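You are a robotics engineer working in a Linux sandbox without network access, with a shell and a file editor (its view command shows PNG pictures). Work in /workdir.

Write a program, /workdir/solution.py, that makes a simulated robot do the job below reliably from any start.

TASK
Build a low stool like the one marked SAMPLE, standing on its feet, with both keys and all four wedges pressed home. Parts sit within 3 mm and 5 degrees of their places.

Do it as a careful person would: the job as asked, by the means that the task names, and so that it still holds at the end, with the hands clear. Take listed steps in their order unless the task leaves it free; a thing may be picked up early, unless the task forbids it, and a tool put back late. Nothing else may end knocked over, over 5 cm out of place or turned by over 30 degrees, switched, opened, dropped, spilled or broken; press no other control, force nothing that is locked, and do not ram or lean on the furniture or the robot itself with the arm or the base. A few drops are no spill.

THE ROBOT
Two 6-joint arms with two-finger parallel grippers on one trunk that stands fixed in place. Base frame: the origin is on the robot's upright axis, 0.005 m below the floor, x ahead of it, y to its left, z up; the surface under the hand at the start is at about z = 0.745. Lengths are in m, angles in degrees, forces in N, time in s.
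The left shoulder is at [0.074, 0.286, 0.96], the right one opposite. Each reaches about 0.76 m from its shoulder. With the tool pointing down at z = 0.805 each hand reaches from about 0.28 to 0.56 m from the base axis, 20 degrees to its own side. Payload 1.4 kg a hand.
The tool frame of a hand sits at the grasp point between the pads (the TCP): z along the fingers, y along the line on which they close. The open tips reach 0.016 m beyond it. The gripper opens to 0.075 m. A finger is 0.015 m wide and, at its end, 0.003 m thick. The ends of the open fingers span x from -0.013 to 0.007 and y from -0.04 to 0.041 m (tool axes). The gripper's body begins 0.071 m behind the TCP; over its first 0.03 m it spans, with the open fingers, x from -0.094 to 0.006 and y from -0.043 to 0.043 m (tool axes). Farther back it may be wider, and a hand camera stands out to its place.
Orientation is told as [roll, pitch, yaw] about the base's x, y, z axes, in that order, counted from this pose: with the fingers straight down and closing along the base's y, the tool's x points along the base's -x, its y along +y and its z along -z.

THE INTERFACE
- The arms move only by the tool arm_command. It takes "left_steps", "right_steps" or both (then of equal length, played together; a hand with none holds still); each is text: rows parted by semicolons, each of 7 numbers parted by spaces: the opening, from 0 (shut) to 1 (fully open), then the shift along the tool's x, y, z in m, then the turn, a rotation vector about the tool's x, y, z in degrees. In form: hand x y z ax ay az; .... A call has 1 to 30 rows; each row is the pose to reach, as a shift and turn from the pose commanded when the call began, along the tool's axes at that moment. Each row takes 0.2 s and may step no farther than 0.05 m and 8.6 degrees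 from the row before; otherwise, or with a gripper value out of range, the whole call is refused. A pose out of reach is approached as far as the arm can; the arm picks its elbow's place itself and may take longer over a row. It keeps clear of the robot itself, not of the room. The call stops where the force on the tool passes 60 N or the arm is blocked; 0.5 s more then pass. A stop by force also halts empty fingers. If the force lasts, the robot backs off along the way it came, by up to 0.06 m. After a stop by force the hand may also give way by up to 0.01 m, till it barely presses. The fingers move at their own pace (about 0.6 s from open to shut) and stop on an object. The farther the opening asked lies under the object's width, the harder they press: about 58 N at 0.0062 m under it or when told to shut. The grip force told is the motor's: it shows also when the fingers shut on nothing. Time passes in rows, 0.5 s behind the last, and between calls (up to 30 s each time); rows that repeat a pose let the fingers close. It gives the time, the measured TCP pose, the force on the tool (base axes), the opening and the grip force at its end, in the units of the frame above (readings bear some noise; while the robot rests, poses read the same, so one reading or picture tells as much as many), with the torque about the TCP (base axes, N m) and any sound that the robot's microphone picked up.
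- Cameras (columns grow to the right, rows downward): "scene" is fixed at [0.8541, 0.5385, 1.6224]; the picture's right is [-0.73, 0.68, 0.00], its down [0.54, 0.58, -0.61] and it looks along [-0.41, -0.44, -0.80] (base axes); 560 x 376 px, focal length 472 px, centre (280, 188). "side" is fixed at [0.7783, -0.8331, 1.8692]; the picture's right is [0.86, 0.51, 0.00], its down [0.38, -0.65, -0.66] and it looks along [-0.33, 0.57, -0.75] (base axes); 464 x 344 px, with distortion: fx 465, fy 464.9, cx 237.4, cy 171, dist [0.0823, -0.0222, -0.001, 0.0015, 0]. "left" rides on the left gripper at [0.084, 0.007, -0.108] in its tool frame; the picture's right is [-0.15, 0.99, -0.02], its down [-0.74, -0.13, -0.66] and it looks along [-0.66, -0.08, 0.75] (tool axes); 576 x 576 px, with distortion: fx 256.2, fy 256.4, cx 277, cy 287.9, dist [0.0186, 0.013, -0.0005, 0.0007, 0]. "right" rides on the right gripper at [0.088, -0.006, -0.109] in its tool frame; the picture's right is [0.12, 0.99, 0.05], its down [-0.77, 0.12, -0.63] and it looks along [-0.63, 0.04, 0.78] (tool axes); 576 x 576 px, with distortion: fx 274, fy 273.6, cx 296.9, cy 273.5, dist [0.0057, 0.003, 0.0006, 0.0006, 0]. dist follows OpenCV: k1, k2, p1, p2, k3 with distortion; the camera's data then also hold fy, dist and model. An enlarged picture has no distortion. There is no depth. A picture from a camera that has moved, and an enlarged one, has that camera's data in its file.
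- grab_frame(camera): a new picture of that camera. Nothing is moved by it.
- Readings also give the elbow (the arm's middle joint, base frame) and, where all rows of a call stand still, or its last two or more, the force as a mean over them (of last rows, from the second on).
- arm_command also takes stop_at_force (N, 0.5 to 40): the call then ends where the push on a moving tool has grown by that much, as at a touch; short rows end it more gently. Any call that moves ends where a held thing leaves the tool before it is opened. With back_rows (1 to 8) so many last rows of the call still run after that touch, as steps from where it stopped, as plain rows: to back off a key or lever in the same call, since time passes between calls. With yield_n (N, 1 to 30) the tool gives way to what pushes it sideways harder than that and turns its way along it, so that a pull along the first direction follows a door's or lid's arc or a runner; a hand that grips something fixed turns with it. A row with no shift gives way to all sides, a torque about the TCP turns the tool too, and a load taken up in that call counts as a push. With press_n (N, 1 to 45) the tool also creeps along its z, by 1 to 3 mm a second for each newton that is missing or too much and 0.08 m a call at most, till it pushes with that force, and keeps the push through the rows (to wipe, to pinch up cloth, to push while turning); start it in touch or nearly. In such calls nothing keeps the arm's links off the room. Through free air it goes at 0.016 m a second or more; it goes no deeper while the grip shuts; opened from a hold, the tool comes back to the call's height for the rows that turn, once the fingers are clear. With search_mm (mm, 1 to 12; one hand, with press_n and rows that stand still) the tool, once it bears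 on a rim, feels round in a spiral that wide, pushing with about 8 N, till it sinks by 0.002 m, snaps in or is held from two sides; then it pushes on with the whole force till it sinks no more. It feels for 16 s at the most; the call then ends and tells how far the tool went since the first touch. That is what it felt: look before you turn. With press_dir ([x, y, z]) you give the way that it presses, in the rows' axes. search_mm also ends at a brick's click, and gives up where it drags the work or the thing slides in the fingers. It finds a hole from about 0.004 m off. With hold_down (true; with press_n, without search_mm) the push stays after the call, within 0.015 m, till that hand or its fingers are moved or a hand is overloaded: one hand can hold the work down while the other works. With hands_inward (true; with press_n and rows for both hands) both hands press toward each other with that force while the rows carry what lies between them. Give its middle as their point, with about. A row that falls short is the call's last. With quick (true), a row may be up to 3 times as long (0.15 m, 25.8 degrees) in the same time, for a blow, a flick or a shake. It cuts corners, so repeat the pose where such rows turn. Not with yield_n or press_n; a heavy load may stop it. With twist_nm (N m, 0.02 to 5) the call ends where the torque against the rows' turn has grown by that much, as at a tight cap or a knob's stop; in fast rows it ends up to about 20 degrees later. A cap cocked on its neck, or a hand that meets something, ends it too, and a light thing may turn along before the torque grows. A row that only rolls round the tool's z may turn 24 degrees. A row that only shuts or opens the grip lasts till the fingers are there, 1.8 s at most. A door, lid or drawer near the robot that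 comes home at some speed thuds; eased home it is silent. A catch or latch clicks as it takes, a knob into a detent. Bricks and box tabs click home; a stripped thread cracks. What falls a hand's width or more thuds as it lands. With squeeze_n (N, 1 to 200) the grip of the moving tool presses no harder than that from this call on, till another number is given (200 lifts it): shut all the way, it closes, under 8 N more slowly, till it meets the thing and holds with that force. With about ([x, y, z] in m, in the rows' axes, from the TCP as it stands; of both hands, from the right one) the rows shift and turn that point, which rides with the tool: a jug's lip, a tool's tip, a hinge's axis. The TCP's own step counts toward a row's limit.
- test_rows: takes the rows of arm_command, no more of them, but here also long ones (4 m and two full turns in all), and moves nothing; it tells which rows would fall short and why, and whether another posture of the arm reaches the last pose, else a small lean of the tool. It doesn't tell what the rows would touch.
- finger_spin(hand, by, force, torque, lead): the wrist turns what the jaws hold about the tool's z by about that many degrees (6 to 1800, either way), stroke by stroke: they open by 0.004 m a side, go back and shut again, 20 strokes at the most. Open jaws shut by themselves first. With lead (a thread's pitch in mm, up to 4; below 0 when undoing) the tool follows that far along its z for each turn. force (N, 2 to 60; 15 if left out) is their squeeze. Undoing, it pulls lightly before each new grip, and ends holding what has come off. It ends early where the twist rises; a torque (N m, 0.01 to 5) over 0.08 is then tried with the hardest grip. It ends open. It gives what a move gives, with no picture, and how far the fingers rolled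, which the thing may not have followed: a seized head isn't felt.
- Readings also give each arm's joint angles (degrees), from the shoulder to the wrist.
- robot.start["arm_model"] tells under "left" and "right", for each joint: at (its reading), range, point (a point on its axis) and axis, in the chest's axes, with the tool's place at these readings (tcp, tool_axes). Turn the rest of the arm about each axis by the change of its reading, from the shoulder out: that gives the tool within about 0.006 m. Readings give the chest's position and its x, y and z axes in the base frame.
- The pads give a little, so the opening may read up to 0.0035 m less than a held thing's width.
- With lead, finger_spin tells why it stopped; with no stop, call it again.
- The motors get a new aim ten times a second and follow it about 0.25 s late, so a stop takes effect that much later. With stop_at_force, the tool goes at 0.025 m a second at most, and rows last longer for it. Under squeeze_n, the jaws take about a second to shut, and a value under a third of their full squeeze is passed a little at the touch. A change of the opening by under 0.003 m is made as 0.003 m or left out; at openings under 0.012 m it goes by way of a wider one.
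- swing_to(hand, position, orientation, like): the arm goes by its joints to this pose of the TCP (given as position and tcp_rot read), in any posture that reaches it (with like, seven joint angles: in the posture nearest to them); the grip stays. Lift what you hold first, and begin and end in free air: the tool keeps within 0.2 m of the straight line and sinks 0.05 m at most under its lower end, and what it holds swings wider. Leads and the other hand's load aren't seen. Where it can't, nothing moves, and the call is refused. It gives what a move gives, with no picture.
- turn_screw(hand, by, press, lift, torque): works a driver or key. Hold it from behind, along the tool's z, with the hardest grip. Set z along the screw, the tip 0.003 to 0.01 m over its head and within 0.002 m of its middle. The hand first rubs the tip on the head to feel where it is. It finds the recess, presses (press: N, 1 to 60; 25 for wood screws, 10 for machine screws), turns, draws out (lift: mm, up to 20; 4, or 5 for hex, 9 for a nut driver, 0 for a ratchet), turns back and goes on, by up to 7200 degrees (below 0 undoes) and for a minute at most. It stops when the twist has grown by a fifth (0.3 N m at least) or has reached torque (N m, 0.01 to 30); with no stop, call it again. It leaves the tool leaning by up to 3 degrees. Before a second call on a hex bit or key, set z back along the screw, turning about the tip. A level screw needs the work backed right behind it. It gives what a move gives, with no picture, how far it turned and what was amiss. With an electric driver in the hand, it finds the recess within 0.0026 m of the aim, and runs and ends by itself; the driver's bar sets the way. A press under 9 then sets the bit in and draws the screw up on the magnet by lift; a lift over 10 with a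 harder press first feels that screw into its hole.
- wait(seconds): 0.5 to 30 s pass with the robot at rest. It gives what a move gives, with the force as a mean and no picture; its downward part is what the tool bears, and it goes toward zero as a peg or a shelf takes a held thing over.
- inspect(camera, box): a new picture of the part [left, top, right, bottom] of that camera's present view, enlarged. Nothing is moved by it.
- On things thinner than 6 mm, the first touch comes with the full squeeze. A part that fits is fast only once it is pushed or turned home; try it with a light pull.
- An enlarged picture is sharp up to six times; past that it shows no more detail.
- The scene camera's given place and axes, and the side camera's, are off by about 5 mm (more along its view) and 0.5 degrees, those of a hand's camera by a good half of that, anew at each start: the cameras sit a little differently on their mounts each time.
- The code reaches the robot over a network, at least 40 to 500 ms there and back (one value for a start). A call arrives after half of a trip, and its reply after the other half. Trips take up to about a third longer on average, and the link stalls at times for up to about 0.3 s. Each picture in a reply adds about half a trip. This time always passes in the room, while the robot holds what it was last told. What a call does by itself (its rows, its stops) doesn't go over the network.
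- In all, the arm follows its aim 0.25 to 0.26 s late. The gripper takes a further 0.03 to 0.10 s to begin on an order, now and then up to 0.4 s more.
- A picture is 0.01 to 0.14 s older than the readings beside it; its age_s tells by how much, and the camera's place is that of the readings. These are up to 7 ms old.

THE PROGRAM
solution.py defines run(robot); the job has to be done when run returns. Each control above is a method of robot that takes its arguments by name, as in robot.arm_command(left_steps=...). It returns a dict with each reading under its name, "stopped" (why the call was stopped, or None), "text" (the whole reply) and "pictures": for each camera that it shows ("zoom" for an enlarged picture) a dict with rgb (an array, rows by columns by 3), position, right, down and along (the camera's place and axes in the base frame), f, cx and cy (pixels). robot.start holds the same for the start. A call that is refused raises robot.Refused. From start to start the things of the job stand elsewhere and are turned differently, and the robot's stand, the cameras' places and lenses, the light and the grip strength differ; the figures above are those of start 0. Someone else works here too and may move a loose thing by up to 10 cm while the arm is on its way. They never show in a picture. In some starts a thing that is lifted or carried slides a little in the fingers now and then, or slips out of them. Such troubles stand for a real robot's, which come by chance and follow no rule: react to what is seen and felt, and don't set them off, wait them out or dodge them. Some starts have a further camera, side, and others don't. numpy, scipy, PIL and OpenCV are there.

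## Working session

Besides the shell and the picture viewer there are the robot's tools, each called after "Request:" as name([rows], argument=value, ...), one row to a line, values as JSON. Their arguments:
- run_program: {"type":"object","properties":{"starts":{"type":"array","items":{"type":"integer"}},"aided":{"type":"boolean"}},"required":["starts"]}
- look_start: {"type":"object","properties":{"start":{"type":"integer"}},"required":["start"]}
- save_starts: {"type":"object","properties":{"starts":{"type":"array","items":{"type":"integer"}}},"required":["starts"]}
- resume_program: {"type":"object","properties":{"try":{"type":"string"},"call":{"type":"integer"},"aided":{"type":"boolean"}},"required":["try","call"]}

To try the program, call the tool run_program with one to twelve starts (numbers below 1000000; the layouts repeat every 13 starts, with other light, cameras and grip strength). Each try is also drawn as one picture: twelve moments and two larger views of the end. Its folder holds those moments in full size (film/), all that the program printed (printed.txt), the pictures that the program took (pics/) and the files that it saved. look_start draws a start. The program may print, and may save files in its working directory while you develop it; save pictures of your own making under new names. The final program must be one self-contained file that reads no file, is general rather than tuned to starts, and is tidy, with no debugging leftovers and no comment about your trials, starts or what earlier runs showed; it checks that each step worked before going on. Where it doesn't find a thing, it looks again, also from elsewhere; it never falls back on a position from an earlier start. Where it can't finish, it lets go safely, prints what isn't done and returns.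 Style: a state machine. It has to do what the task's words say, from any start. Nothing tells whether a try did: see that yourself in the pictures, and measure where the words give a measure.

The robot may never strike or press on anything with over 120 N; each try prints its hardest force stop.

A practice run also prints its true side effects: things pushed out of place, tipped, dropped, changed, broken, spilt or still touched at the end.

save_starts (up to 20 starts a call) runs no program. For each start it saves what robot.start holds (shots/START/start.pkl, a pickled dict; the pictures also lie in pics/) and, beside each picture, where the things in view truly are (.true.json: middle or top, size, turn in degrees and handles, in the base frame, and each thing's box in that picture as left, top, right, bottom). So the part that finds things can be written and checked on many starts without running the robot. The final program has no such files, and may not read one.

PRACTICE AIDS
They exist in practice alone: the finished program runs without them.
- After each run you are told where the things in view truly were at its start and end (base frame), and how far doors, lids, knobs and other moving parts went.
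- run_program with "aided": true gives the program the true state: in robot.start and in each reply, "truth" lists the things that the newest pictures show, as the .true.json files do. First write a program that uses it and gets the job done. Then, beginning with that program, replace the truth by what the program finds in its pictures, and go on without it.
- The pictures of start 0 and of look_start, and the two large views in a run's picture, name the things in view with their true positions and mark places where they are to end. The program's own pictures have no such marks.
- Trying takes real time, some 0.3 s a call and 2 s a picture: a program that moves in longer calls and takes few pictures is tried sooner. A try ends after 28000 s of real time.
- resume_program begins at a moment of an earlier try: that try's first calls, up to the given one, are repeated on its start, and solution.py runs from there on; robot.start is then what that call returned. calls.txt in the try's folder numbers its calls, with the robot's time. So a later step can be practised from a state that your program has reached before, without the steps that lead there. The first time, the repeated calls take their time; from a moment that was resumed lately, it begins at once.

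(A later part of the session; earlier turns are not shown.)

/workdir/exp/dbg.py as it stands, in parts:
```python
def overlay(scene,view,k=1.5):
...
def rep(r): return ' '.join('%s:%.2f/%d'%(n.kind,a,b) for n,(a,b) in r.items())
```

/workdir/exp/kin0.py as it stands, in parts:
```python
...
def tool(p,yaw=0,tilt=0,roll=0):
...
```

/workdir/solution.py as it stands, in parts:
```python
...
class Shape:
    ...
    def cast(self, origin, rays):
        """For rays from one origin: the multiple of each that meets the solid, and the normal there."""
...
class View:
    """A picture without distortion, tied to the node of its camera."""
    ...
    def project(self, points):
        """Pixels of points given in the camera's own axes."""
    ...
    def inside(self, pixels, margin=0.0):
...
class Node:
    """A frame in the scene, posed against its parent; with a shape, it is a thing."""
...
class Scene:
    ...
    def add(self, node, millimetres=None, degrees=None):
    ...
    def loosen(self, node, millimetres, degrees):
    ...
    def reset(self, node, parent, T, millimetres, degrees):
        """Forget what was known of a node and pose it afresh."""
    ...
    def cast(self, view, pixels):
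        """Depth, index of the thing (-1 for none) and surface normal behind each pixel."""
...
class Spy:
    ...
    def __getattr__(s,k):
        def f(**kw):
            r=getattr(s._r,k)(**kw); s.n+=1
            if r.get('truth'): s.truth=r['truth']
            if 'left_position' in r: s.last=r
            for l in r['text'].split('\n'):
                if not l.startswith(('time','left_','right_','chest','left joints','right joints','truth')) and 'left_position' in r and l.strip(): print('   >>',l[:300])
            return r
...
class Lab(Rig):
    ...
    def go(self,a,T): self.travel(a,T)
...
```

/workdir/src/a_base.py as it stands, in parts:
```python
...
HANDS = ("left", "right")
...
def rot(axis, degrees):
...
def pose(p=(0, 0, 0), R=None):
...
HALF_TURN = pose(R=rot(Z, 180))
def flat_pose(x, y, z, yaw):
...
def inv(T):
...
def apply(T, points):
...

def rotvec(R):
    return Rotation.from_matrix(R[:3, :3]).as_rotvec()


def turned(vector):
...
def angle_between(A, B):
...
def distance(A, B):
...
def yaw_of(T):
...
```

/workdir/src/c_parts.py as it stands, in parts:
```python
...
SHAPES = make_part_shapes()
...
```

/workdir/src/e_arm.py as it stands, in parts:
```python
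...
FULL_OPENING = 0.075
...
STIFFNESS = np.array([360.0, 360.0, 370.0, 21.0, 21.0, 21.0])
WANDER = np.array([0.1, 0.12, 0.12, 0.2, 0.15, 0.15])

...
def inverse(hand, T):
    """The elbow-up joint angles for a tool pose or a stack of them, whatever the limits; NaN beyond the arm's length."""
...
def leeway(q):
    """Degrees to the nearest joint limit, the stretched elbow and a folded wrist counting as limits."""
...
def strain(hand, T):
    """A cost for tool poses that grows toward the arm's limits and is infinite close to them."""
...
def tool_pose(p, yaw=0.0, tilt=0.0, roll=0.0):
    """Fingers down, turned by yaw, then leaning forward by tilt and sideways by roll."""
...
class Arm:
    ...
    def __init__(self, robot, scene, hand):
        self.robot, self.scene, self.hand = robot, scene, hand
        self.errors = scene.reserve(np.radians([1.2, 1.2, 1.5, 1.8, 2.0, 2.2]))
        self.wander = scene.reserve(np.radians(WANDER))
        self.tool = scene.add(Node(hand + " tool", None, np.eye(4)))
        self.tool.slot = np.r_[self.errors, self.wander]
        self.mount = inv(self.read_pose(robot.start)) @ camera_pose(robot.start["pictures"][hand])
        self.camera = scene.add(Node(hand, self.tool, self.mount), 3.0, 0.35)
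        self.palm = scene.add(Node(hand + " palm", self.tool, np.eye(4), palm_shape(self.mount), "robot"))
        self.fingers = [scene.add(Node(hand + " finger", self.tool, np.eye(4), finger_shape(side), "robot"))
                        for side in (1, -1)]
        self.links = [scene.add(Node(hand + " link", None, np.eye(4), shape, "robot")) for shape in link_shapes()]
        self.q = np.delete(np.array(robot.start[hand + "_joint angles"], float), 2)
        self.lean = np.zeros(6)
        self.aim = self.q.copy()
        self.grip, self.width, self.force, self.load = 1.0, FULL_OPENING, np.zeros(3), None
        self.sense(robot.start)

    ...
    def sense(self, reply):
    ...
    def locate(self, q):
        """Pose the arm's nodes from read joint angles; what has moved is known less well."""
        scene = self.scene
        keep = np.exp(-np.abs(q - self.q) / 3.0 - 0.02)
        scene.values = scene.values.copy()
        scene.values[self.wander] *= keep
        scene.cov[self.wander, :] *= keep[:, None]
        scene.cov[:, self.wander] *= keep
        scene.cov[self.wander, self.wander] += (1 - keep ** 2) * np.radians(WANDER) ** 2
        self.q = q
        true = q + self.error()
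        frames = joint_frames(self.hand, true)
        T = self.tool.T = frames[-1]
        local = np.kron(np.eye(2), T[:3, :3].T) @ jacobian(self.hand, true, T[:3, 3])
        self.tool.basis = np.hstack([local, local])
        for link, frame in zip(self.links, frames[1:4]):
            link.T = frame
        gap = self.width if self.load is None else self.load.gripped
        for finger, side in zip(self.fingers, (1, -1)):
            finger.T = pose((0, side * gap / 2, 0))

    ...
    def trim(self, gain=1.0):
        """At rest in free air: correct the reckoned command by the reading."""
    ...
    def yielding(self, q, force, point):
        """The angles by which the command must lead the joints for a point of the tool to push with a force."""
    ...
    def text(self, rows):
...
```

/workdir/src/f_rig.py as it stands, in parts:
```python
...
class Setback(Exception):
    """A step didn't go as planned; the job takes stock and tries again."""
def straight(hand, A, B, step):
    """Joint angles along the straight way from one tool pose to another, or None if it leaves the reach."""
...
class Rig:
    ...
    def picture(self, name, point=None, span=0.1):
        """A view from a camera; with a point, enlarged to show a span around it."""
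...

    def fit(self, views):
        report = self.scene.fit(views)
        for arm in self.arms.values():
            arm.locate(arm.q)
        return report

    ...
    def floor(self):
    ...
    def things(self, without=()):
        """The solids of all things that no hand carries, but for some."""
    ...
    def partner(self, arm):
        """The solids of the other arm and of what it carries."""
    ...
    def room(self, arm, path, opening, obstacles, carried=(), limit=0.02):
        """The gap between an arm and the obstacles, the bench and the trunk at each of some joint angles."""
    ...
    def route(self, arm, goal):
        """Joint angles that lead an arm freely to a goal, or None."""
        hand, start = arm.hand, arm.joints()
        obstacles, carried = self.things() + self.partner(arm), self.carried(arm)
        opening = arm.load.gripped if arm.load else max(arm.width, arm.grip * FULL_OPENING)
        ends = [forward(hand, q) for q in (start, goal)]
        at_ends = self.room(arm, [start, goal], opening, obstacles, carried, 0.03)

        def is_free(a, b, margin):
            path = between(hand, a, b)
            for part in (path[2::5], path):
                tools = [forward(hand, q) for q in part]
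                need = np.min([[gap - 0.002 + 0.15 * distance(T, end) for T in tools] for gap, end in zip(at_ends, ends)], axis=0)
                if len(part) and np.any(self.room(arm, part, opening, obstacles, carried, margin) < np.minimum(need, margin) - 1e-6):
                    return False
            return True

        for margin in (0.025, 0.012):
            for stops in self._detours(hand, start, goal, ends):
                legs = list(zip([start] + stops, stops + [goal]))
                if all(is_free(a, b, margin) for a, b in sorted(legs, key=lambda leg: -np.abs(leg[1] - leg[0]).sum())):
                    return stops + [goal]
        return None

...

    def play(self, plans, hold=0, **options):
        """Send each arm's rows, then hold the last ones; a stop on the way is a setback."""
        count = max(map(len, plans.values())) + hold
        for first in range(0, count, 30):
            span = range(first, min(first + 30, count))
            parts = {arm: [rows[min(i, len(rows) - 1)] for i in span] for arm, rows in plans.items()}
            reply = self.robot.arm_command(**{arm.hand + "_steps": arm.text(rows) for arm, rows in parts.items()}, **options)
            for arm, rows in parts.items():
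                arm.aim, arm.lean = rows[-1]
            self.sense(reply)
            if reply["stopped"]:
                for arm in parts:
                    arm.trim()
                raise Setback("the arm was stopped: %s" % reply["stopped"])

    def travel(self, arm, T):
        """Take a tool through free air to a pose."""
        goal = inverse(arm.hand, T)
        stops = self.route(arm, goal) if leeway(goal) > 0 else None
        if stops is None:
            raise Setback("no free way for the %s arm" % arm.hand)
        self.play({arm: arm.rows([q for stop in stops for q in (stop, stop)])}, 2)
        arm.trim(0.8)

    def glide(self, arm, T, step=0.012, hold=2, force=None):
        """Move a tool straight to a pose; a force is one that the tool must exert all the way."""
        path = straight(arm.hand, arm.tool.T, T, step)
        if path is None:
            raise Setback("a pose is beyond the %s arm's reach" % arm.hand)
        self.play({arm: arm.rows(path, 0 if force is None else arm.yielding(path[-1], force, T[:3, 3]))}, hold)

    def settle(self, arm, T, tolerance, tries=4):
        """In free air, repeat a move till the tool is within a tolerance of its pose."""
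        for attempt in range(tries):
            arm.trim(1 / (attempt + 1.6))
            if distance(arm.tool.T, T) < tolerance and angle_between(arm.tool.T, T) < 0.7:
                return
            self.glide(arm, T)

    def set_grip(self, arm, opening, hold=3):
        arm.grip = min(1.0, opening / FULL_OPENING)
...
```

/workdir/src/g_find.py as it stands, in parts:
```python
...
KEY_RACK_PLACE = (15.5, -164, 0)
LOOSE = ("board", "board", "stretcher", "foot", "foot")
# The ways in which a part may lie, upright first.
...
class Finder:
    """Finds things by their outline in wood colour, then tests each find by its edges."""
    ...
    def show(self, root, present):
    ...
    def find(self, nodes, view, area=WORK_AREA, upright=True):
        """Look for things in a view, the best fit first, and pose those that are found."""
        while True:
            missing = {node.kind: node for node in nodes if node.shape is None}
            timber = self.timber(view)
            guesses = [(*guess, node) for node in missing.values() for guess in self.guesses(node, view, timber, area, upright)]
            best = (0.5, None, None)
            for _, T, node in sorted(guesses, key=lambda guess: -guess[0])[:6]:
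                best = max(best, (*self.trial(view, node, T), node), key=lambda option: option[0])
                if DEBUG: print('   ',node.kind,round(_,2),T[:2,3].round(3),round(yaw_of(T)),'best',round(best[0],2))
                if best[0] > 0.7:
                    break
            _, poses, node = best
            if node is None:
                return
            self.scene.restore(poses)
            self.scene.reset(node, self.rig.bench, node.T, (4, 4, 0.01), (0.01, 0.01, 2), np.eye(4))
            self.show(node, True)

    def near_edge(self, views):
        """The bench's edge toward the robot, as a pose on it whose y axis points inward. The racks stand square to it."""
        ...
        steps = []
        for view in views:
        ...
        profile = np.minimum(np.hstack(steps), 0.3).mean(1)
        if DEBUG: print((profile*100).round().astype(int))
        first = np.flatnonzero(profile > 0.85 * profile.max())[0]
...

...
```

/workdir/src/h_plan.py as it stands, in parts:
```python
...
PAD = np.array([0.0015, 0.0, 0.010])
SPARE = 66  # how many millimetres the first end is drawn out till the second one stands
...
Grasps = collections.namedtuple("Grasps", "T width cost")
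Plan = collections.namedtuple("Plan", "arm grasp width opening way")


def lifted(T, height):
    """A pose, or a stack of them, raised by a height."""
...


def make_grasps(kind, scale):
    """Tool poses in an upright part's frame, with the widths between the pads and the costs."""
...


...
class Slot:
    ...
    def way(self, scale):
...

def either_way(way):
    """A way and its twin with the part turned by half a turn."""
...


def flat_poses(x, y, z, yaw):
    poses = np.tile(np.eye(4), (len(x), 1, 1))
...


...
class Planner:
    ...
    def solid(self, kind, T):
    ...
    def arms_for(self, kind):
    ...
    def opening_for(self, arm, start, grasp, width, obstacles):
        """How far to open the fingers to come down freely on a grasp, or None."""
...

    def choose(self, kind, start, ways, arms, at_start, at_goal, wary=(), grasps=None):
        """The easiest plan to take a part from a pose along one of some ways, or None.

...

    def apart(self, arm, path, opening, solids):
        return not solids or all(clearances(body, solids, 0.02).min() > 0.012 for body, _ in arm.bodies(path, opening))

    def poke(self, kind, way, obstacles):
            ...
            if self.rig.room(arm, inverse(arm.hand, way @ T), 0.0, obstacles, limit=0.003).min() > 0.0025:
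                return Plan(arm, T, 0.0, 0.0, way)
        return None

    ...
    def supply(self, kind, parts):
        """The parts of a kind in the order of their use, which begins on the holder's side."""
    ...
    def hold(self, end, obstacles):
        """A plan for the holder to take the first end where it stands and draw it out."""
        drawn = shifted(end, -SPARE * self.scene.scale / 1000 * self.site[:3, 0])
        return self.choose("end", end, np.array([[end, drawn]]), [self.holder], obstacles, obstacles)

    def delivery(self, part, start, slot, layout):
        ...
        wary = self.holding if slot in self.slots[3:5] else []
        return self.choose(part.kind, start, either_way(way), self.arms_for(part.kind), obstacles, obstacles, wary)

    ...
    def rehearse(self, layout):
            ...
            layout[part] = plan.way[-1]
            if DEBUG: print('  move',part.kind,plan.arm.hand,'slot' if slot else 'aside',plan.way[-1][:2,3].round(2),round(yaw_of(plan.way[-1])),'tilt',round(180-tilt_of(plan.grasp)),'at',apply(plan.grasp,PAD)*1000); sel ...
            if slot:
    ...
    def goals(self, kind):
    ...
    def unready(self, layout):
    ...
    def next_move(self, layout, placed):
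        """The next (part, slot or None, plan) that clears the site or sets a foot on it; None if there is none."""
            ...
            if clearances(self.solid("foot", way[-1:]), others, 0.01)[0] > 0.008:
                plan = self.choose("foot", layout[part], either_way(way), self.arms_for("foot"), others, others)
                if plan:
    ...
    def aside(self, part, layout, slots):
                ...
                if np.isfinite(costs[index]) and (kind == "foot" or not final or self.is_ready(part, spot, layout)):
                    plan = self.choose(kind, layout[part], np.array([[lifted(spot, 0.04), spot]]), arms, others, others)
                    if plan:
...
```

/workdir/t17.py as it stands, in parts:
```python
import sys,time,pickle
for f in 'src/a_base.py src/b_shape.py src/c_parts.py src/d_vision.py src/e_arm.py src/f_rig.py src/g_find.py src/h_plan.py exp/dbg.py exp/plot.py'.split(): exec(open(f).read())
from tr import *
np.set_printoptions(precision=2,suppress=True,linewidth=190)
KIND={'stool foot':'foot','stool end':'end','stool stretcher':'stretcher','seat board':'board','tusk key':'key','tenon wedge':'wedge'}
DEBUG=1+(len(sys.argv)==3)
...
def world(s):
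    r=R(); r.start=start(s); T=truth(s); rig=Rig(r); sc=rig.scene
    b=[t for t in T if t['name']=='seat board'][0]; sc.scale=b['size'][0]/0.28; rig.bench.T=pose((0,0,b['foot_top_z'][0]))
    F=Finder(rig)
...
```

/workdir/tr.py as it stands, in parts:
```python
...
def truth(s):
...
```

```bash
cd /workdir
python3 - <<'E'
s=open('src/h_plan.py').read()
def rp(a,b):
    global s
    assert s.count(a)>=1,a
    s=s.replace(a,b)
rp('Plan = collections.namedtuple("Plan", "arm grasp width opening way")','Plan = collections.namedtuple("Plan", "arm flip grasp width opening way")')
a=s.index("def either_way"); b=s.index("def flat_poses"); s=s[:a]+s[b:]
a=s.index("    def choose(self, kind"); b=s.index("    def apart(")
s=s[:a]+'''    def choose(self, kind, start, way, arms, obstacles, wary=()):
        """The easiest plan to take a part, either way round, from a pose along a way; None if there is none.

        The arm stays clear of the obstacles, and well clear of the wary ones."""
        grasps, options = self.grasps(kind), []
        for arm, flip in itertools.product(arms, (np.eye(4), HALF_TURN)):
            poses = np.array([start @ flip, lifted(start @ flip, 0.045), *way])
            strains = strain(arm.hand, poses[:, None] @ grasps.T)
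            costs = grasps.cost + strains[:2].max(0) + strains[2:].max(0)
            options += [(costs[g], arm, flip, grasps.T[g], grasps.width[g]) for g in np.flatnonzero(np.isfinite(costs))]
        for _, arm, flip, grasp, width in sorted(options, key=lambda option: option[0])[:150]:
            path = inverse(arm.hand, way @ grasp)
            if self.rig.room(arm, path, width + 0.008, obstacles, limit=0.002).min() > 0.001:
                opening = self.opening_for(arm, start @ flip, grasp, width, [*obstacles, *wary, self.solid(kind, start)])
                if opening and self.apart(arm, path, width + 0.02, wary):
                    return Plan(arm, flip, grasp, width, opening, way)
        return None

'''+s[b:]
rp("return Plan(arm, T, 0.0, 0.0, way)","return Plan(arm, np.eye(4), T, 0.0, 0.0, way)")
rp('''np.array([[end, drawn]]), [self.holder], obstacles, obstacles)''','''np.array([end, drawn]), [self.holder], obstacles)''')
rp("either_way(way), self.arms_for(part.kind), obstacles, obstacles, wary)","way, self.arms_for(part.kind), obstacles, wary)")
rp('''either_way(way), self.arms_for("foot"), others, others)''','''way, self.arms_for("foot"), others)''')
rp('''np.array([[lifted(spot, 0.04), spot]]), arms, others, others)''','''np.array([lifted(spot, 0.04), spot]), arms, others)''')
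rp("; self.log.append((part,plan.way[-1]))","; getattr(self,'log',[]).append((part,plan.way[-1]))")
open('src/h_plan.py','w').write(s)

s=open('src/f_rig.py').read()
a=s.index("    def play(self"); 
s=s[:a]+'''    def play(self, plans, hold=0, **options):
        """Send each arm's rows, then hold the last ones; a stop on the way is a setback."""
        count = max(map(len, plans.values())) + hold
        for first in range(0, count, 30):
            span = range(first, min(first + 30, count))
            parts = {arm: [rows[min(i, len(rows) - 1)] for i in span] for arm, rows in plans.items()}
            reply = self.robot.arm_command(**{arm.hand + "_steps": arm.text(rows) for arm, rows in parts.items()}, **options)
            self.sense(reply)
            for arm, rows in parts.items():
                arm.aim, arm.lean = (arm.q, 0 * arm.lean) if reply["stopped"] else rows[-1]
            if reply["stopped"]:
                raise Setback(reply["stopped"])

    def travel(self, arm, T):
        """Take a tool through free air to a pose."""
        goal = inverse(arm.hand, T)
        stops = self.route(arm, goal) if leeway(goal) > 0 else None
        if stops is None:
            raise Setback("no free way for the %s arm" % arm.hand)
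        self.play({arm: arm.rows([q for stop in stops for q in (stop, stop)])}, 2)
        arm.trim(0.8)

    def line(self, arm, poses, step=0.012, force=None):
        """Rows that take a tool straight through some poses; a force is one that it must exert all the way."""
        legs = [straight(arm.hand, A, B, step) for A, B in zip([arm.tool.T, *poses], poses)]
        if any(leg is None for leg in legs):
            raise Setback("a pose is beyond the %s arm's reach" % arm.hand)
        return arm.rows(np.vstack(legs), 0 if force is None else arm.yielding(legs[-1][-1], force, poses[-1][:3, 3]))

    def glide(self, arm, *poses, step=0.012, force=None):
        self.play({arm: self.line(arm, poses, step, force)}, 2)

    def glide_both(self, goals, step):
        """Move both tools straight to their poses, arriving together."""
        plans = {arm: self.line(arm, [T], step) for arm, T in goals.items()}
        count = max(map(len, plans.values()))
        self.play({arm: [rows[i * len(rows) // count] for i in range(count)] for arm, rows in plans.items()}, 2)

    def settle(self, arm, T, tolerance, tries=4):
        """In free air, repeat a move till the tool is within a tolerance of its pose."""
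        for attempt in range(tries):
            arm.trim(1 / (attempt + 1.6))
            if distance(arm.tool.T, T) < tolerance and angle_between(arm.tool.T, T) < 0.7:
                return
            self.glide(arm, T)

    def press(self, arm, limit, farthest):
        """Bear down step by step, not sideways, till the force reaches a limit or the tool has sunk a distance."""
        start, idle, force = arm.tool.T, arm.force[2], 0.0
        for _ in range(30):
            sunk = start[2, 3] - arm.tool.T[2, 3]
            if force > limit or sunk - force / FLEX > farthest:
                break
            self.glide(arm, lifted(start, -sunk - 0.004), step=0.002, force=-force * Z)
            force = max(arm.force[2] - idle, 0.0)
            if DEBUG: print('      press sunk %.1f force %s'%(1000*(start[2, 3] - arm.tool.T[2, 3]),arm.force),'side',(arm.tool.T-start)[:2,3]*1000)
        return force

    def relax(self, arm):
        """Take the load off a tool without moving it."""
        for rebound in (0.35, 0.0):
            goal = arm.q + rebound * (arm.q - arm.aim)
            self.play({arm: [(aim, 0 * arm.lean) for aim in np.linspace(arm.aim, goal, 5)[1:]]}, 2)

    def set_grip(self, arm, opening, hold=3):
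        arm.grip = min(1.0, opening / FULL_OPENING)
        self.play({arm: [(arm.aim, arm.lean)]}, hold)
'''
open('src/f_rig.py','w').write(s)
s=open('src/e_arm.py').read()
s=s.replace('''WANDER = np''','''FLEX = 4000.0  # newtons per metre by which the links bend beyond what the motors read
WANDER = np''')
s=s.replace("        self.grip, self.width, self.force, self.load = 1.0, FULL_OPENING, np.zeros(3), None\n","        self.grip, self.width, self.force = 1.0, FULL_OPENING, np.zeros(3)\n        self.load, self.gripped = None, 0.0\n")
s=s.replace("self.load.gripped","self.gripped")
open('src/e_arm.py','w').write(s)
s=open('src/f_rig.py').read().replace("arm.load.gripped","arm.gripped"); open('src/f_rig.py','w').write(s)
s=open('src/h_plan.py').read()
a=s.index("def lifted("); b=s.index("def make_grasps"); lf=s[a:b]; s=s[:a]+s[b:]; open('src/h_plan.py','w').write(s)
s=open('src/a_base.py').read(); s=s.replace("def rotvec(",lf+"def rotvec("); open('src/a_base.py','w').write(s)
E
cat > src/i_skill.py <<'E'


# ----------------------------------------------------------------------------
# Handling parts
# ----------------------------------------------------------------------------

WORLD = np.eye(4)
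HOVER = 0.045


class Hands:
    """Taking, carrying and releasing parts, with a look before and after each."""

    def __init__(self, rig):
        self.rig, self.scene = rig, rig.scene

    def mm(self, x, y, z):
        """A shift in the stool's millimetres."""
        return pose(np.array([x, y, z]) * self.scene.scale / 1000)

    def middle(self, node):
        return apply(node.world(), node.shape.middle * self.scene.scale)

    # -- looking -------------------------------------------------------------

    def unsettle(self, node, millimetres):
        """Allow that a thing has slid in the fingers, or on what it stands on."""
        holder = next((arm for arm in self.rig.arms.values() if arm.load is node), None)
        if holder:
            self.scene.loosen(node, millimetres * np.array([1, 0.05, 1]), millimetres * np.array([0.1, 1.4, 0.1]), holder.tool.T)
        else:
            self.scene.loosen(node, millimetres * np.array([1, 1, 0]), millimetres * np.array([0, 0, 0.5]), WORLD)

    def watch(self, arms, subjects=(), point=None, span=0.15):
        """Look with some hands, and with the fixed cameras round a point; the subjects must show where expected."""
        rig = self.rig
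        views = [rig.picture(arm.hand) for arm in arms]
        if point is not None:
            views += [rig.picture(name, point, span) for name in rig.fixed_cameras if rig.sees(name, point, span)]
        for widening in (0, 9):
            if widening:
                for node in doubtful:
                    self.unsettle(node, widening)
            report = rig.fit(views)
            if DEBUG: DEBUG.looked(self, views, report, subjects)
            doubtful = [node for node in subjects if node in report and report[node][0] < 0.6 and report[node][1] > 5]
            if not doubtful:
                return report
        raise Setback("the %s isn't where it should be" % doubtful[0].kind)

    # -- moving --------------------------------------------------------------

    def rest(self, arm):
        """Put an empty hand up and aside, looking down on the bench."""
        T = tool_pose((0.27, 0.36 if arm.hand == "left" else -0.36, 1.02), 0, 15)
        if distance(arm.tool.T, T) > 0.04:
            self.rig.travel(arm, T)

    def make_room(self, arm):
        for other in self.rig.arms.values():
            if other is not arm and other.load is None:
                self.rest(other)

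    @staticmethod
    def tool_for(arm, T):
        """The tool's pose that gives its load a pose."""
        return T @ inv(arm.load.T)

    def bring(self, arm, *poses, step=0.012):
        self.rig.glide(arm, *[self.tool_for(arm, T) for T in poses], step=step)

    def carry(self, arm, T, subjects=(), point=None):
        """Take a load through free air to a pose, and see how it sits in the fingers there."""
        self.rig.travel(arm, self.tool_for(arm, T))
        self.unsettle(arm.load, 2.5)
        self.watch([arm], [arm.load, *subjects], point)

    def line_up(self, arm, goal, subjects=(), point=None, tolerance=0.0012, helpers=()):
        """Bring a load to a pose in free air, as closely as looking again allows; the goal is a function."""
        self.bring(arm, goal())
        self.unsettle(arm.load, 0.6)
        self.watch([arm, *helpers], [arm.load, *subjects], point)
        self.rig.settle(arm, self.tool_for(arm, goal()), tolerance)

    # -- taking and releasing ------------------------------------------------

    def take(self, part, plan):
        """Come down on a part and shut the fingers on it."""
        rig, arm = self.rig, plan.arm

        def target(height):
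            return lifted(part.world() @ plan.flip @ plan.grasp, height)

        self.make_room(arm)
        arm.grip = plan.opening / FULL_OPENING
        rig.travel(arm, target(HOVER))
        if part.parent is rig.bench:
            self.unsettle(part, 5)
        if part not in self.watch([arm], [part]):
            raise Setback("the %s is out of sight" % part.kind)
        rig.glide(arm, target(0.014))
        self.watch([arm], [part])
        arm.trim(0.5)
        rig.glide(arm, target(0), step=0.006)
        rig.settle(arm, target(0), 0.002, 3)
        rig.set_grip(arm, 0, 5)
        if abs(arm.width + 0.0007 - plan.width) > 0.0025:
            rig.set_grip(arm, plan.opening)
            raise Setback("the fingers didn't shut squarely on the %s" % part.kind)
        self.attach(arm, part, inv(arm.tool.T) @ part.world() @ plan.flip, plan.width)

    def attach(self, arm, part, T, width):
        """The pads square and centre the part that they hold."""
        axis = np.abs(T[1, :3]).argmax()
        R = turned(np.cross(T[:3, axis] * np.sign(T[1, axis]), Y)) @ T[:3, :3]
        pinched = apply(inv(T), PAD) * (1 - np.eye(3)[axis])
        self.scene.reset(part, arm.tool, pose(PAD - R @ pinched, R), (2, 0.5, 2), (0.4, 2.5, 0.4), arm.tool.T)
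        arm.load, arm.gripped = part, width
        arm.locate(arm.q)

    def fetch(self, part, plan):
        """Take a part and lift it clear."""
        self.take(part, plan)
        self.rig.glide(plan.arm, lifted(plan.arm.tool.T, HOVER))
        plan.arm.trim(0.7)
        self.watch([plan.arm], [part])

    def release(self, arm, parent, T, millimetres, degrees, slack=0.014):
        """Open the fingers; the part is then expected at a pose against a new parent."""
        part = arm.load
        self.rig.set_grip(arm, arm.gripped + slack)
        arm.load = None
        self.scene.reset(part, parent, T, millimetres, degrees)
        arm.locate(arm.q)

    def withdraw(self, arm, height=HOVER):
        self.rig.glide(arm, lifted(arm.tool.T, height))
        arm.trim(0.7)

    def put_down(self, arm, T):
        """Set a load on the bench and let go."""
        rig, part = self.rig, arm.load
        level = pose(T[:3, 3] - rig.floor() * Z, T[:3, :3])
        self.carry(arm, lifted(rig.bench.T @ level, 0.04))
        self.bring(arm, lifted(rig.bench.T @ level, 0.006))
        rig.settle(arm, self.tool_for(arm, lifted(rig.bench.T @ level, 0.006)), 0.002, 3)
        self.bring(arm, lifted(rig.bench.T @ level, -0.002), step=0.004)
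        self.release(arm, rig.bench, level, 0.01, 0.01)
        self.unsettle(part, 3)
        self.withdraw(arm)
        self.watch([arm], [part])
E
cat > src/j_job.py <<'E'


# ----------------------------------------------------------------------------
# The job
# ----------------------------------------------------------------------------

RIM = 36  # how many millimetres above its place a key's tip meets the stretcher


class Job:
    """A state machine: each state is a method that returns the next one."""

    def __init__(self, robot):
        self.rig = Rig(robot)
        self.scene = self.rig.scene
        self.finder = Finder(self.rig)
        self.hands = Hands(self.rig)
        self.parts = self.finder.parts
        self.stool = self.scene.add(Node("stool", self.rig.bench, np.eye(4)), 1, 1)
        self.planner = None

    def run(self, state):
        while state:
            if DEBUG: DEBUG.state(self, state)
            state = state()

    # -- taking stock --------------------------------------------------------

    def survey(self):
        rig, finder = self.rig, self.finder
        for arm in rig.arms.values():
            self.hands.rest(arm)
        views = [rig.picture(name) for name in (*rig.fixed_cameras, *HANDS)]
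        groups = [[finder.sample], [finder.end_rack], [finder.key_rack], self.parts[:len(LOOSE)]]
        for view in views[:len(rig.fixed_cameras)]:
            for group in groups:
                finder.find(group, view)
        report = rig.fit(views)
        if DEBUG: DEBUG.looked(self.hands, views, report, [])
        for view in views:
            for group in groups:
                finder.find(group, view)
        self.planner = Planner(rig, self.parts, finder.near_edge(views[:len(rig.fixed_cameras)]))
        return self.choose_site

    def choose_site(self):
        if self.planner.choose_site() is None:
            raise Setback("no site")
        return self.clear_site

    def layout(self):
        return {part: part.world() for part in self.parts}

    def offset(self, part, T):
        """Where a part is against a pose, in that pose's axes."""
        return (inv(T) @ part.world())[:3, 3]

    # -- feet ----------------------------------------------------------------

    def clear_site(self):
        """Move one part off the site or one foot onto it."""
        planner, slots = self.planner, self.planner.slots
        placed = {slot.part: slot for slot in slots[:2] if slot.part}
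        if len(placed) == 2 and not planner.unready(self.layout()):
            return self.stand_first_end
        move = planner.next_move(self.layout(), placed)
        if move is None:
            raise Setback("the site can't be cleared")
        part, slot, plan = move
        if DEBUG: DEBUG.plan(part, plan)
        self.hands.fetch(part, plan)
        self.hands.put_down(plan.arm, plan.way[-1])
        if slot and distance(part.world(), plan.way[-1]) < 0.008:
            slot.part = part
        return self.clear_site

    # -- the frame -----------------------------------------------------------

    def fetch_for(self, slot, way, wary=()):
        """Fetch a part that can go along a way into a slot; return the arm that has it."""
        planner = self.planner
        used = [other.part for other in planner.slots]
        for part in planner.supply(slot.kind, [part for part in self.parts if part not in used]):
            plan = planner.choose(slot.kind, part.world(), way, planner.arms_for(slot.kind), self.rig.things([part]), wary)
            if plan:
                if DEBUG: DEBUG.plan(part, plan)
                self.hands.fetch(part, plan)
                return plan.arm
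        raise Setback("no %s can be brought to its place" % slot.kind)

    def set_end(self, slot, foot, wary=()):
        """Lower an end into a foot and keep hold of it."""
        hands, scale = self.hands, self.scene.scale

        def home(height=0):
            return foot.world() @ hands.mm(0, 0, 24 + height)

        arm = self.fetch_for(slot, home() @ inv(slot.home(scale)) @ slot.way(scale), wary)
        end, mouth = arm.load, home()[:3, 3]
        hands.carry(arm, home(38), [foot])
        for _ in range(3):
            hands.line_up(arm, lambda: home(22), [foot], mouth)
            hands.bring(arm, home(10), step=0.003)
            if self.offset(end, home())[2] < 0.0135:
                hands.bring(arm, home(1.5), step=0.005)
                hands.unsettle(foot, 1)
                hands.watch([arm], [end, foot])
                if self.offset(end, home())[2] < 0.006:
                    return arm
        raise Setback("the end doesn't go into its foot")

    def stand_first_end(self):
        hands, slots = self.hands, self.planner.slots
        foot = slots[0].part
        arm = self.set_end(slots[2], foot)
        end = arm.load
        hands.bring(arm, foot.world() @ hands.mm(0, 0, 23), step=0.003)
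        hands.release(arm, foot, hands.mm(0, 0, 24), (0.3, 0.3, 0.1), (0.2, 1.2, 0.3))
        hands.unsettle(foot, 1.5)
        hands.withdraw(arm)
        hands.watch([arm], [end])
        slots[2].part = end
        return self.hold_first_end

    def upright(self, slot, x=0.0, height=0.0):
        """A slot's pose at the site, shifted along the stool and upward."""
        site = self.planner.site
        return flat_pose(*site[:2, 3], self.rig.floor(), yaw_of(site)) @ slot.home(self.scene.scale) @ self.hands.mm(x, 0, height)

    def follow(self, foot, end):
        """A foot goes where its end goes."""
        self.scene.reset(foot, self.rig.bench, flat_pose(*end.world()[:2, 3], 0, yaw_of(end.world())), (1, 1, 0.01), (0.01, 0.01, 1))

    def hold_first_end(self):
        """The holder takes the first end and draws it out, with its foot, to make room for the second."""
        hands, planner = self.hands, self.planner
        foot, end = planner.slots[0].part, planner.slots[2].part
        plan = planner.hold(end.world(), self.rig.things([end]))
        if plan is None:
            raise Setback("the first end can't be held")
        if DEBUG: DEBUG.plan(end, plan)
        hands.take(end, plan)
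        hands.bring(plan.arm, self.upright(planner.slots[2], 0, 2), self.upright(planner.slots[2], -SPARE, 2), step=0.008)
        self.follow(foot, end)
        hands.watch([plan.arm], [end], hands.middle(end), 0.22)
        return self.fit_stretcher

    def fit_stretcher(self):
        hands, planner, scale = self.hands, self.planner, self.scene.scale
        slot, end, holder = planner.slots[3], planner.slots[2].part, planner.holder

        def home(out=0, height=0):
            return end.world() @ hands.mm(95 + out, 0, 32 + height)

        arm = self.fetch_for(slot, np.array([home(SPARE + 6, 10), home()]), self.rig.partner(planner.builder))
        stretcher, mouth = arm.load, (end.world() @ hands.mm(10, 0, 54))[:3, 3]
        hands.carry(arm, home(SPARE + 10, 10))
        hands.watch([holder], [end], mouth, 0.2)
        for _ in range(3):
            hands.line_up(arm, lambda: home(62), [end], mouth, helpers=[holder])
            hands.bring(arm, home(42), step=0.003)
            hands.watch([arm, holder], [stretcher, end])
            if DEBUG: print('   stretcher',self.offset(stretcher, home())*1000,arm.force,holder.force)
            if self.offset(stretcher, home())[0] < 0.048 * scale:
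                break
        else:
            raise Setback("the stretcher doesn't go into the first end")
        for _ in range(4):
            hands.bring(arm, home(-3), step=0.004)
            hands.watch([arm, holder], [stretcher, end])
            if DEBUG: print('   stretcher',self.offset(stretcher, home())*1000,arm.force,holder.force)
            if self.offset(stretcher, home())[0] < 0.002:
                break
        else:
            raise Setback("the stretcher doesn't go home in the first end")
        self.rig.relax(arm)
        sagging = hands.mm(0, 0, 54) @ pose(R=rot(Y, 2)) @ hands.mm(95, 0, -22)
        hands.release(arm, end, sagging, (1, 1.5, 2), (0.5, 1.3, 1.2))
        hands.withdraw(arm, 0.06)
        hands.unsettle(end, 1)
        hands.watch([arm, holder], [stretcher], hands.middle(stretcher), 0.3)
        slot.part = stretcher
        return self.fit_second_end

    def fit_second_end(self):
        """Stand the second end in its foot, slide it over the stretcher's tip and push the frame together."""
        rig, hands, planner, scale = self.rig, self.hands, self.planner, self.scene.scale
        slots, holder = planner.slots, planner.holder
        first, stretcher = slots[2].part, slots[3].part

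        def level(x):
            """The holder's pose that undoes the stretcher's sag."""
            return self.upright(slots[3], x, 2) @ inv(first.T @ stretcher.T)

        def home(out):
            T = stretcher.world()
            x, y, _ = (T @ hands.mm(95, 0, 0))[:3, 3]
            return flat_pose(x, y, 0, yaw_of(T)) @ hands.mm(out, 0, 0) @ pose((T @ hands.mm(141, 0, -31.5))[2, 3] * Z)

        rig.glide(holder, level(-SPARE), step=0.004)
        arm = self.set_end(slots[4], slots[1].part, rig.partner(planner.builder))
        second, tip = arm.load, (stretcher.world() @ hands.mm(141, 0, 22))[:3, 3]
        for _ in range(4):
            hands.watch([arm, holder], [stretcher, second], tip)
            error = (stretcher.world() @ hands.mm(141, 0, 0))[2, 3] - self.upright(slots[3], 0, 2)[2, 3]
            if DEBUG: print('   tip error',error*1000)
            if abs(error) < 0.0015:
                break
            rig.glide(holder, lifted(holder.tool.T, -error), step=0.004)
        for _ in range(3):
            hands.line_up(arm, lambda: home(61), [stretcher], tip)
            hands.bring(arm, home(40), step=0.003)
            self.follow(slots[1].part, second)
            hands.watch([arm, holder], [stretcher, second])
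            if DEBUG: print('   second',self.offset(second, home(0))*1000,arm.force,holder.force)
            if self.offset(second, home(0))[0] < 0.047 * scale:
                break
        else:
            raise Setback("the second end doesn't go over the stretcher")
        rig.glide_both({holder: hands.tool_for(holder, self.upright(slots[2], 5, 1.5)),
                        arm: hands.tool_for(arm, self.upright(slots[4], -5, 1.5))}, 0.004)
        if DEBUG: print('   closed',arm.force,holder.force)
        rig.glide_both({holder: hands.tool_for(holder, self.upright(slots[2], 2, -1)),
                        arm: hands.tool_for(arm, self.upright(slots[4], -2, -1))}, 0.002)
        slots[4].part = second
        site = planner.site
        self.scene.reset(self.stool, rig.bench, flat_pose(*site[:2, 3], 0, yaw_of(site)), (4, 4, 0.01), (0.01, 0.01, 2))
        for slot, hand in ((slots[2], holder), (slots[4], arm)):
            hands.release(hand, self.stool, slot.home(scale), (2, 0.4, 0.1), (0.2, 1.2, 0.8))
        for slot in slots[:2]:
            self.scene.reset(slot.part, self.stool, slot.home(scale), (2, 0.6, 0.01), (0.01, 0.01, 1))
        self.scene.reset(stretcher, self.stool, slots[3].home(scale), (0.01, 0.01, 0.3), (0.5, 0.2, 0.01))
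        rig.glide_both({hand: lifted(hand.tool.T, HOVER) for hand in (holder, arm)}, 0.012)
        hands.watch([arm, holder], [first, second, stretcher], hands.middle(stretcher), 0.35)
        if DEBUG: print('   gaps',self.offset(first, self.home(slots[2]))*1000,self.offset(second, self.home(slots[4]))*1000)
        return None

    def home(self, slot):
        return self.stool.world() @ slot.home(self.scene.scale)


def run(robot):
    job = Job(robot)
    job.run(job.survey)
E
python3 - <<'E'
s=open('/workdir/src/f_rig.py').read()
s=s.replace('''    def fit(self, views):''','''    def sees(self, name, point, span):
        """Whether a fixed camera has a view of what lies round a point, with no arm in the way."""
        view = View(self.robot.start["pictures"][name], self.cameras[name])
        around = point + span / 5 * np.vstack([np.eye(3), -np.eye(3)])
        local = apply(inv(view.camera.world()), around)
        pixels = view.project(local)
        return np.sum(view.inside(pixels, 5) & (self.scene.cast(view, pixels)[0] > local[:, 2] - span / 2)) >= 2

    def fit(self, views):''')
open('/workdir/src/f_rig.py','w').write(s)
E
cat > exp/debug.py <<'E'


import pickle,time,copy
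np.set_printoptions(precision=1,suppress=True,linewidth=190)
KIND={'stool foot':'foot','stool end':'end','stool stretcher':'stretcher','seat board':'board','tusk key':'key','tenon wedge':'wedge'}
class Spy:
    def __init__(s,robot): s._r=robot; s.start=robot.start; s.Refused=robot.Refused; s.truth=robot.start.get('truth'); s.n=0; s.t=0
    def __getattr__(s,k):
        if k.startswith('__'): raise AttributeError(k)
        def f(**kw):
            r=getattr(s._r,k)(**kw); s.n+=1
            if r.get('truth'): s.truth=r['truth']
            for l in r['text'].split('\n'):
                if not l.startswith(('time','left_','right_','chest','left joints','right joints','truth')) and 'left_position' in r and l.strip(): print('   >> [%d]'%s.n,l[:200])
            return r
        return f
class Debug:
    n=0; t0=time.time()
    def __gt__(s,o): return False
    def looked(s,hands,views,report,subjects):
        sc=hands.scene; robot=hands.rig.robot; out=[]
        for n in subjects:
            t='%s %.2f/%d'%(n.kind,*report.get(n,(0,0)))
            if robot.truth and n.shape:
                c=apply(n.world(),n.shape.middle*sc.scale); ts=[x for x in robot.truth if KIND.get(x['name'])==n.kind]
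                if ts:
                    x=min(ts,key=lambda x:np.linalg.norm(x['centre']-c)); t+=' e%s z%s t%s'%((c-x['centre'])*1000,np.round(1000*(x['foot_top_z'][0]-s.z0),1),x.get('tilt'))
            out.append(t)
        print('  look %d [%d]'%(s.n,robot.n),' | '.join(out),'  low:',rep({n:v for n,v in report.items() if v[0]<0.55 and v[1]>5 and n not in subjects}))
        show([overlay(sc,v,1) for v in views],'look%03d.jpg'%s.n,min(3,len(views))); s.n+=1
    def plan(s,part,p):
        print(' PLAN',part.kind,p.arm.hand,'at',apply(p.grasp,PAD)*1000,'close','xyz'[np.abs(p.grasp[:3,1]).argmax()],'tilt',round(math.degrees(math.asin(np.clip(-p.grasp[2,0],-1,1)))),'to',p.way[-1][:3,3]*1000,round(yaw_of(p.way[-1])))
    def state(s,job,state):
        robot=job.rig.robot
        print('STATE',state.__name__,'call',robot.n,'real %.0f'%(time.time()-s.t0),'scale %.3f floor %.1f'%(job.scene.scale,job.rig.floor()*1000))
        dump(job,state.__name__,'state_%03d.pkl'%robot.n)
def dump(job,name,path):
    class P(pickle.Pickler):
        def persistent_id(s,o):
            if isinstance(o,Spy): return ('robot',)
            for k,v in SHAPES.items():
                if o is v: return ('shape',k)
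            if isinstance(o,type) and globals().get(o.__name__) is o and o.__module__==Job.__module__: return ('class',o.__name__)
        def reducer_override(s,o):
            if type(o).__module__==Job.__module__ and not isinstance(o,type):
                if isinstance(o,tuple): return type(o),tuple(o)
                return object.__new__,(type(o),),o.__dict__
            return NotImplemented
    r=job.rig.robot
    start={k:v for k,v in r.start.items()}
    with open(path,'wb') as f: P(f).dump((job,name,r.n,Debug.n if 0 else DEBUG.n,DEBUG.z0,start))
def load(path,robot):
    class U(pickle.Unpickler):
        def persistent_load(s,p): return robot if p[0]=='robot' else SHAPES[p[1]] if p[0]=='shape' else globals()[p[1]]
    job,name,robot.n,DEBUG.n,DEBUG.z0,robot.start=U(open(path,'rb')).load()
    return job,getattr(job,name)
DEBUG=Debug()
RESUME=None
_run=run
def run(robot):
    robot=Spy(robot); DEBUG.z0=robot.truth[0]['foot_top_z'][0] if robot.truth else 0.74
    if robot.truth and not RESUME: DEBUG.z0=[t for t in robot.truth if t['name']=='seat board'][0]['foot_top_z'][0]; print('true floor',DEBUG.z0,'scale',[t for t in robot.truth if t['name']=='seat board'][0]['size'][0]/.28)
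    if RESUME:
        job,state=load(RESUME,robot); job.run(state)
    else: _run(robot)
E
cat > mkd.sh <<'E'
#!/bin/bash
# debug build; optional arg: state pickle to resume from
cd /workdir; cat src/?_*.py exp/dbg.py exp/debug.py > solution.py
if [ -n "$1" ]; then echo "RESUME='$(realpath $1)'" >> solution.py; fi
shift; for f in "$@"; do cat $f >> solution.py; done
python3 -m py_compile solution.py
E
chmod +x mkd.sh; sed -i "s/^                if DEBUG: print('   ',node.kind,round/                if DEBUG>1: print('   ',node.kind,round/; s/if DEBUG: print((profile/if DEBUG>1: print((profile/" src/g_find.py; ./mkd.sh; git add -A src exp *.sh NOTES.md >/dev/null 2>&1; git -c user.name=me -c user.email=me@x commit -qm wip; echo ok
```

```text
okbash: git: command not found
```

Request:
run_program(starts=[0], aided=true)

```text
start 0: the program crashed; ended at 134 s after 73 calls; force stops 0; side effects: st end0 is still touched; picture: runs/020_start0/film.png
truly, at the start (base frame, m): stool stretcher middle [0.498, -0.254, 0.767], turned 179.0 degrees; stool end middle [0.473, -0.36, 0.822], turned -96.0 degrees; stool foot middle [0.365, 0.092, 0.757], turned -157.0 degrees; seat board middle [0.44, -0.082, 0.754], turned 40.0 degrees; tusk key middle [0.341, -0.376, 0.78], turned -96.0 degrees; stool end middle [0.465, -0.439, 0.822], turned -96.0 degrees; stool foot middle [0.546, 0.133, 0.757], turned 173.0 degrees; seat board middle [0.358, 0.399, 0.754], turned 81.0 degrees; tusk key middle [0.334, -0.435, 0.78], turned -96.0 degrees; tenon wedge middle [0.291, -0.324, 0.771], turned -96.0 degrees; tenon wedge middle [0.286, -0.371, 0.771], turned -96.0 degrees; tenon wedge middle [0.281, -0.418, 0.771], turned -96.0 degrees; tenon wedge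 middle [0.276, -0.466, 0.771], turned -96.0 degrees
truly, at the end (base frame, m): stool stretcher middle [0.498, -0.254, 0.767], turned 179.0 degrees; stool end middle [0.365, 0.007, 0.849], turned -91.0 degrees; stool foot middle [0.366, 0.009, 0.757], turned -91.0 degrees; seat board middle [0.475, 0.261, 0.754], turned 41.0 degrees; tusk key middle [0.341, -0.376, 0.78], turned -96.0 degrees; stool end middle [0.465, -0.439, 0.822], turned -96.0 degrees; stool foot middle [0.368, -0.177, 0.757], turned -90.0 degrees; seat board middle [0.358, 0.399, 0.754], turned 81.0 degrees; tusk key middle [0.334, -0.435, 0.78], turned -96.0 degrees; tenon wedge middle [0.291, -0.324, 0.771], turned -96.0 degrees; tenon wedge middle [0.286, -0.371, 0.771], turned -96.0 degrees; tenon wedge middle [0.281, -0.418, 0.771], turned -96.0 degrees; tenon wedge middle [0.276, -0.466, 0.771], turned -96.0 degrees; sample stool middle [0.793, -0.01, 0.831], turned 169.0 degrees
foot 0.96/138 e[-1.2 -4.3 -3. ] z36.0 t1   low: 
  look 9 [36] foot 0.91/140 e[-0.1 -3.3 -1.8] z41.0 t1   low: 
  look 10 [41] foot 0.74/129 e[-1.6 -3.2  1.9] z0.0 t0   low: 
STATE clear_site call 41 real 77 scale 0.986 floor 742.7
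 PLAN foot left at [  0.  -19.7  10.6] close x tilt 40 to [ 365.  -183.7  745.8] -90
  look 11 [43] foot 0.93/114 e[-3.4 -3.5 -0.8] z0.0 t0   low: foot:0.25/40
  look 12 [45] foot 0.97/107 e[-3.5 -3.6 -0.9] z0.0 t0   low: foot:0.36/32
  look 13 [50] foot 0.95/82 e[-3.7 -3.1 -1.7] z42.0 t0   low: foot:0.20/43
  look 14 [52] foot 0.99/84 e[-2.4 -1.1  1.9] z30.0 t3   low: stretcher:0.46/35 foot:0.54/53
  look 15 [58] foot 0.88/117 e[-1.9 -2.3  0.4] z0.0 t0   low: foot:0.02/56
STATE clear_site call 58 real 104 scale 0.986 floor 744.1
STATE stand_first_end call 58 real 104 scale 0.986 floor 744.1
 PLAN end right at [ 0.   0.  88.7] close x tilt 16 to [363.6   6.  772.1] -91
  look 16 [61] end 0.95/113 e[-0.4 -1.2 -0.1] z4.0 t0   low: foot:0.48/25
  look 17 [63] end 0.87/129 e[-0.3 -1.   0.1] z4.0 t0   low: foot:0.15/9
  look 18 [67] end 0.89/121 e[-0.2 -0.3  0.1] z45.0 t1   low: 
  look 19 [69] end 0.86/92 e[-1.7 -3.   1.3] z42.0 t1 | foot 0.91/51 e[-2.6 -2.6  4.5] z0.0 t0   low: 
  look 20 [73] end 0.90/324 e[-1.4 -2.6  1.3] z31.0 t0 | foot 0.25/333 e[-2.6 -2.4  4.8] z0.0 t0   low: 
  look 21 [73] end 0.91/326 e[-1.4 -2.6  1.5] z31.0 t0 | foot 0.52/332 e[-0.1  0.4  4.9] z0.0 t0   low: 
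Traceback (most recent call last):
  File "solution.py", line 2171, in run
    else: _run(robot)
          ~~~~^^^^^^^
  File "solution.py", line 2087, in run
    job.run(job.survey)
    ~~~~~~~^^^^^^^^^^^^
  File "solution.py", line 1868, in run
    state = state()
  File "solution.py", line 1958, in stand_first_end
    arm = self.set_end(slots[2], foot)
  File "solution.py", line 1945, in set_end
    hands.line_up(arm, lambda: home(22), [foot], mouth)
    ~~~~~~~~~~~~~^^^^^^^^^^^^^^^^^^^^^^^^^^^^^^^^^^^^^^
  File "solution.py", line 1774, in line_up
    self.watch([arm, *helpers], [arm.load, *subjects], point)
    ~~~~~~~~~~^^^^^^^^^^^^^^^^^^^^^^^^^^^^^^^^^^^^^^^^^^^^^^^
  File "solution.py", line 1741, in watch
    raise Setback("the %s isn't where it should be" % doubtful[0].kind)
<run_path>.Setback: the foot isn't where it should be
```

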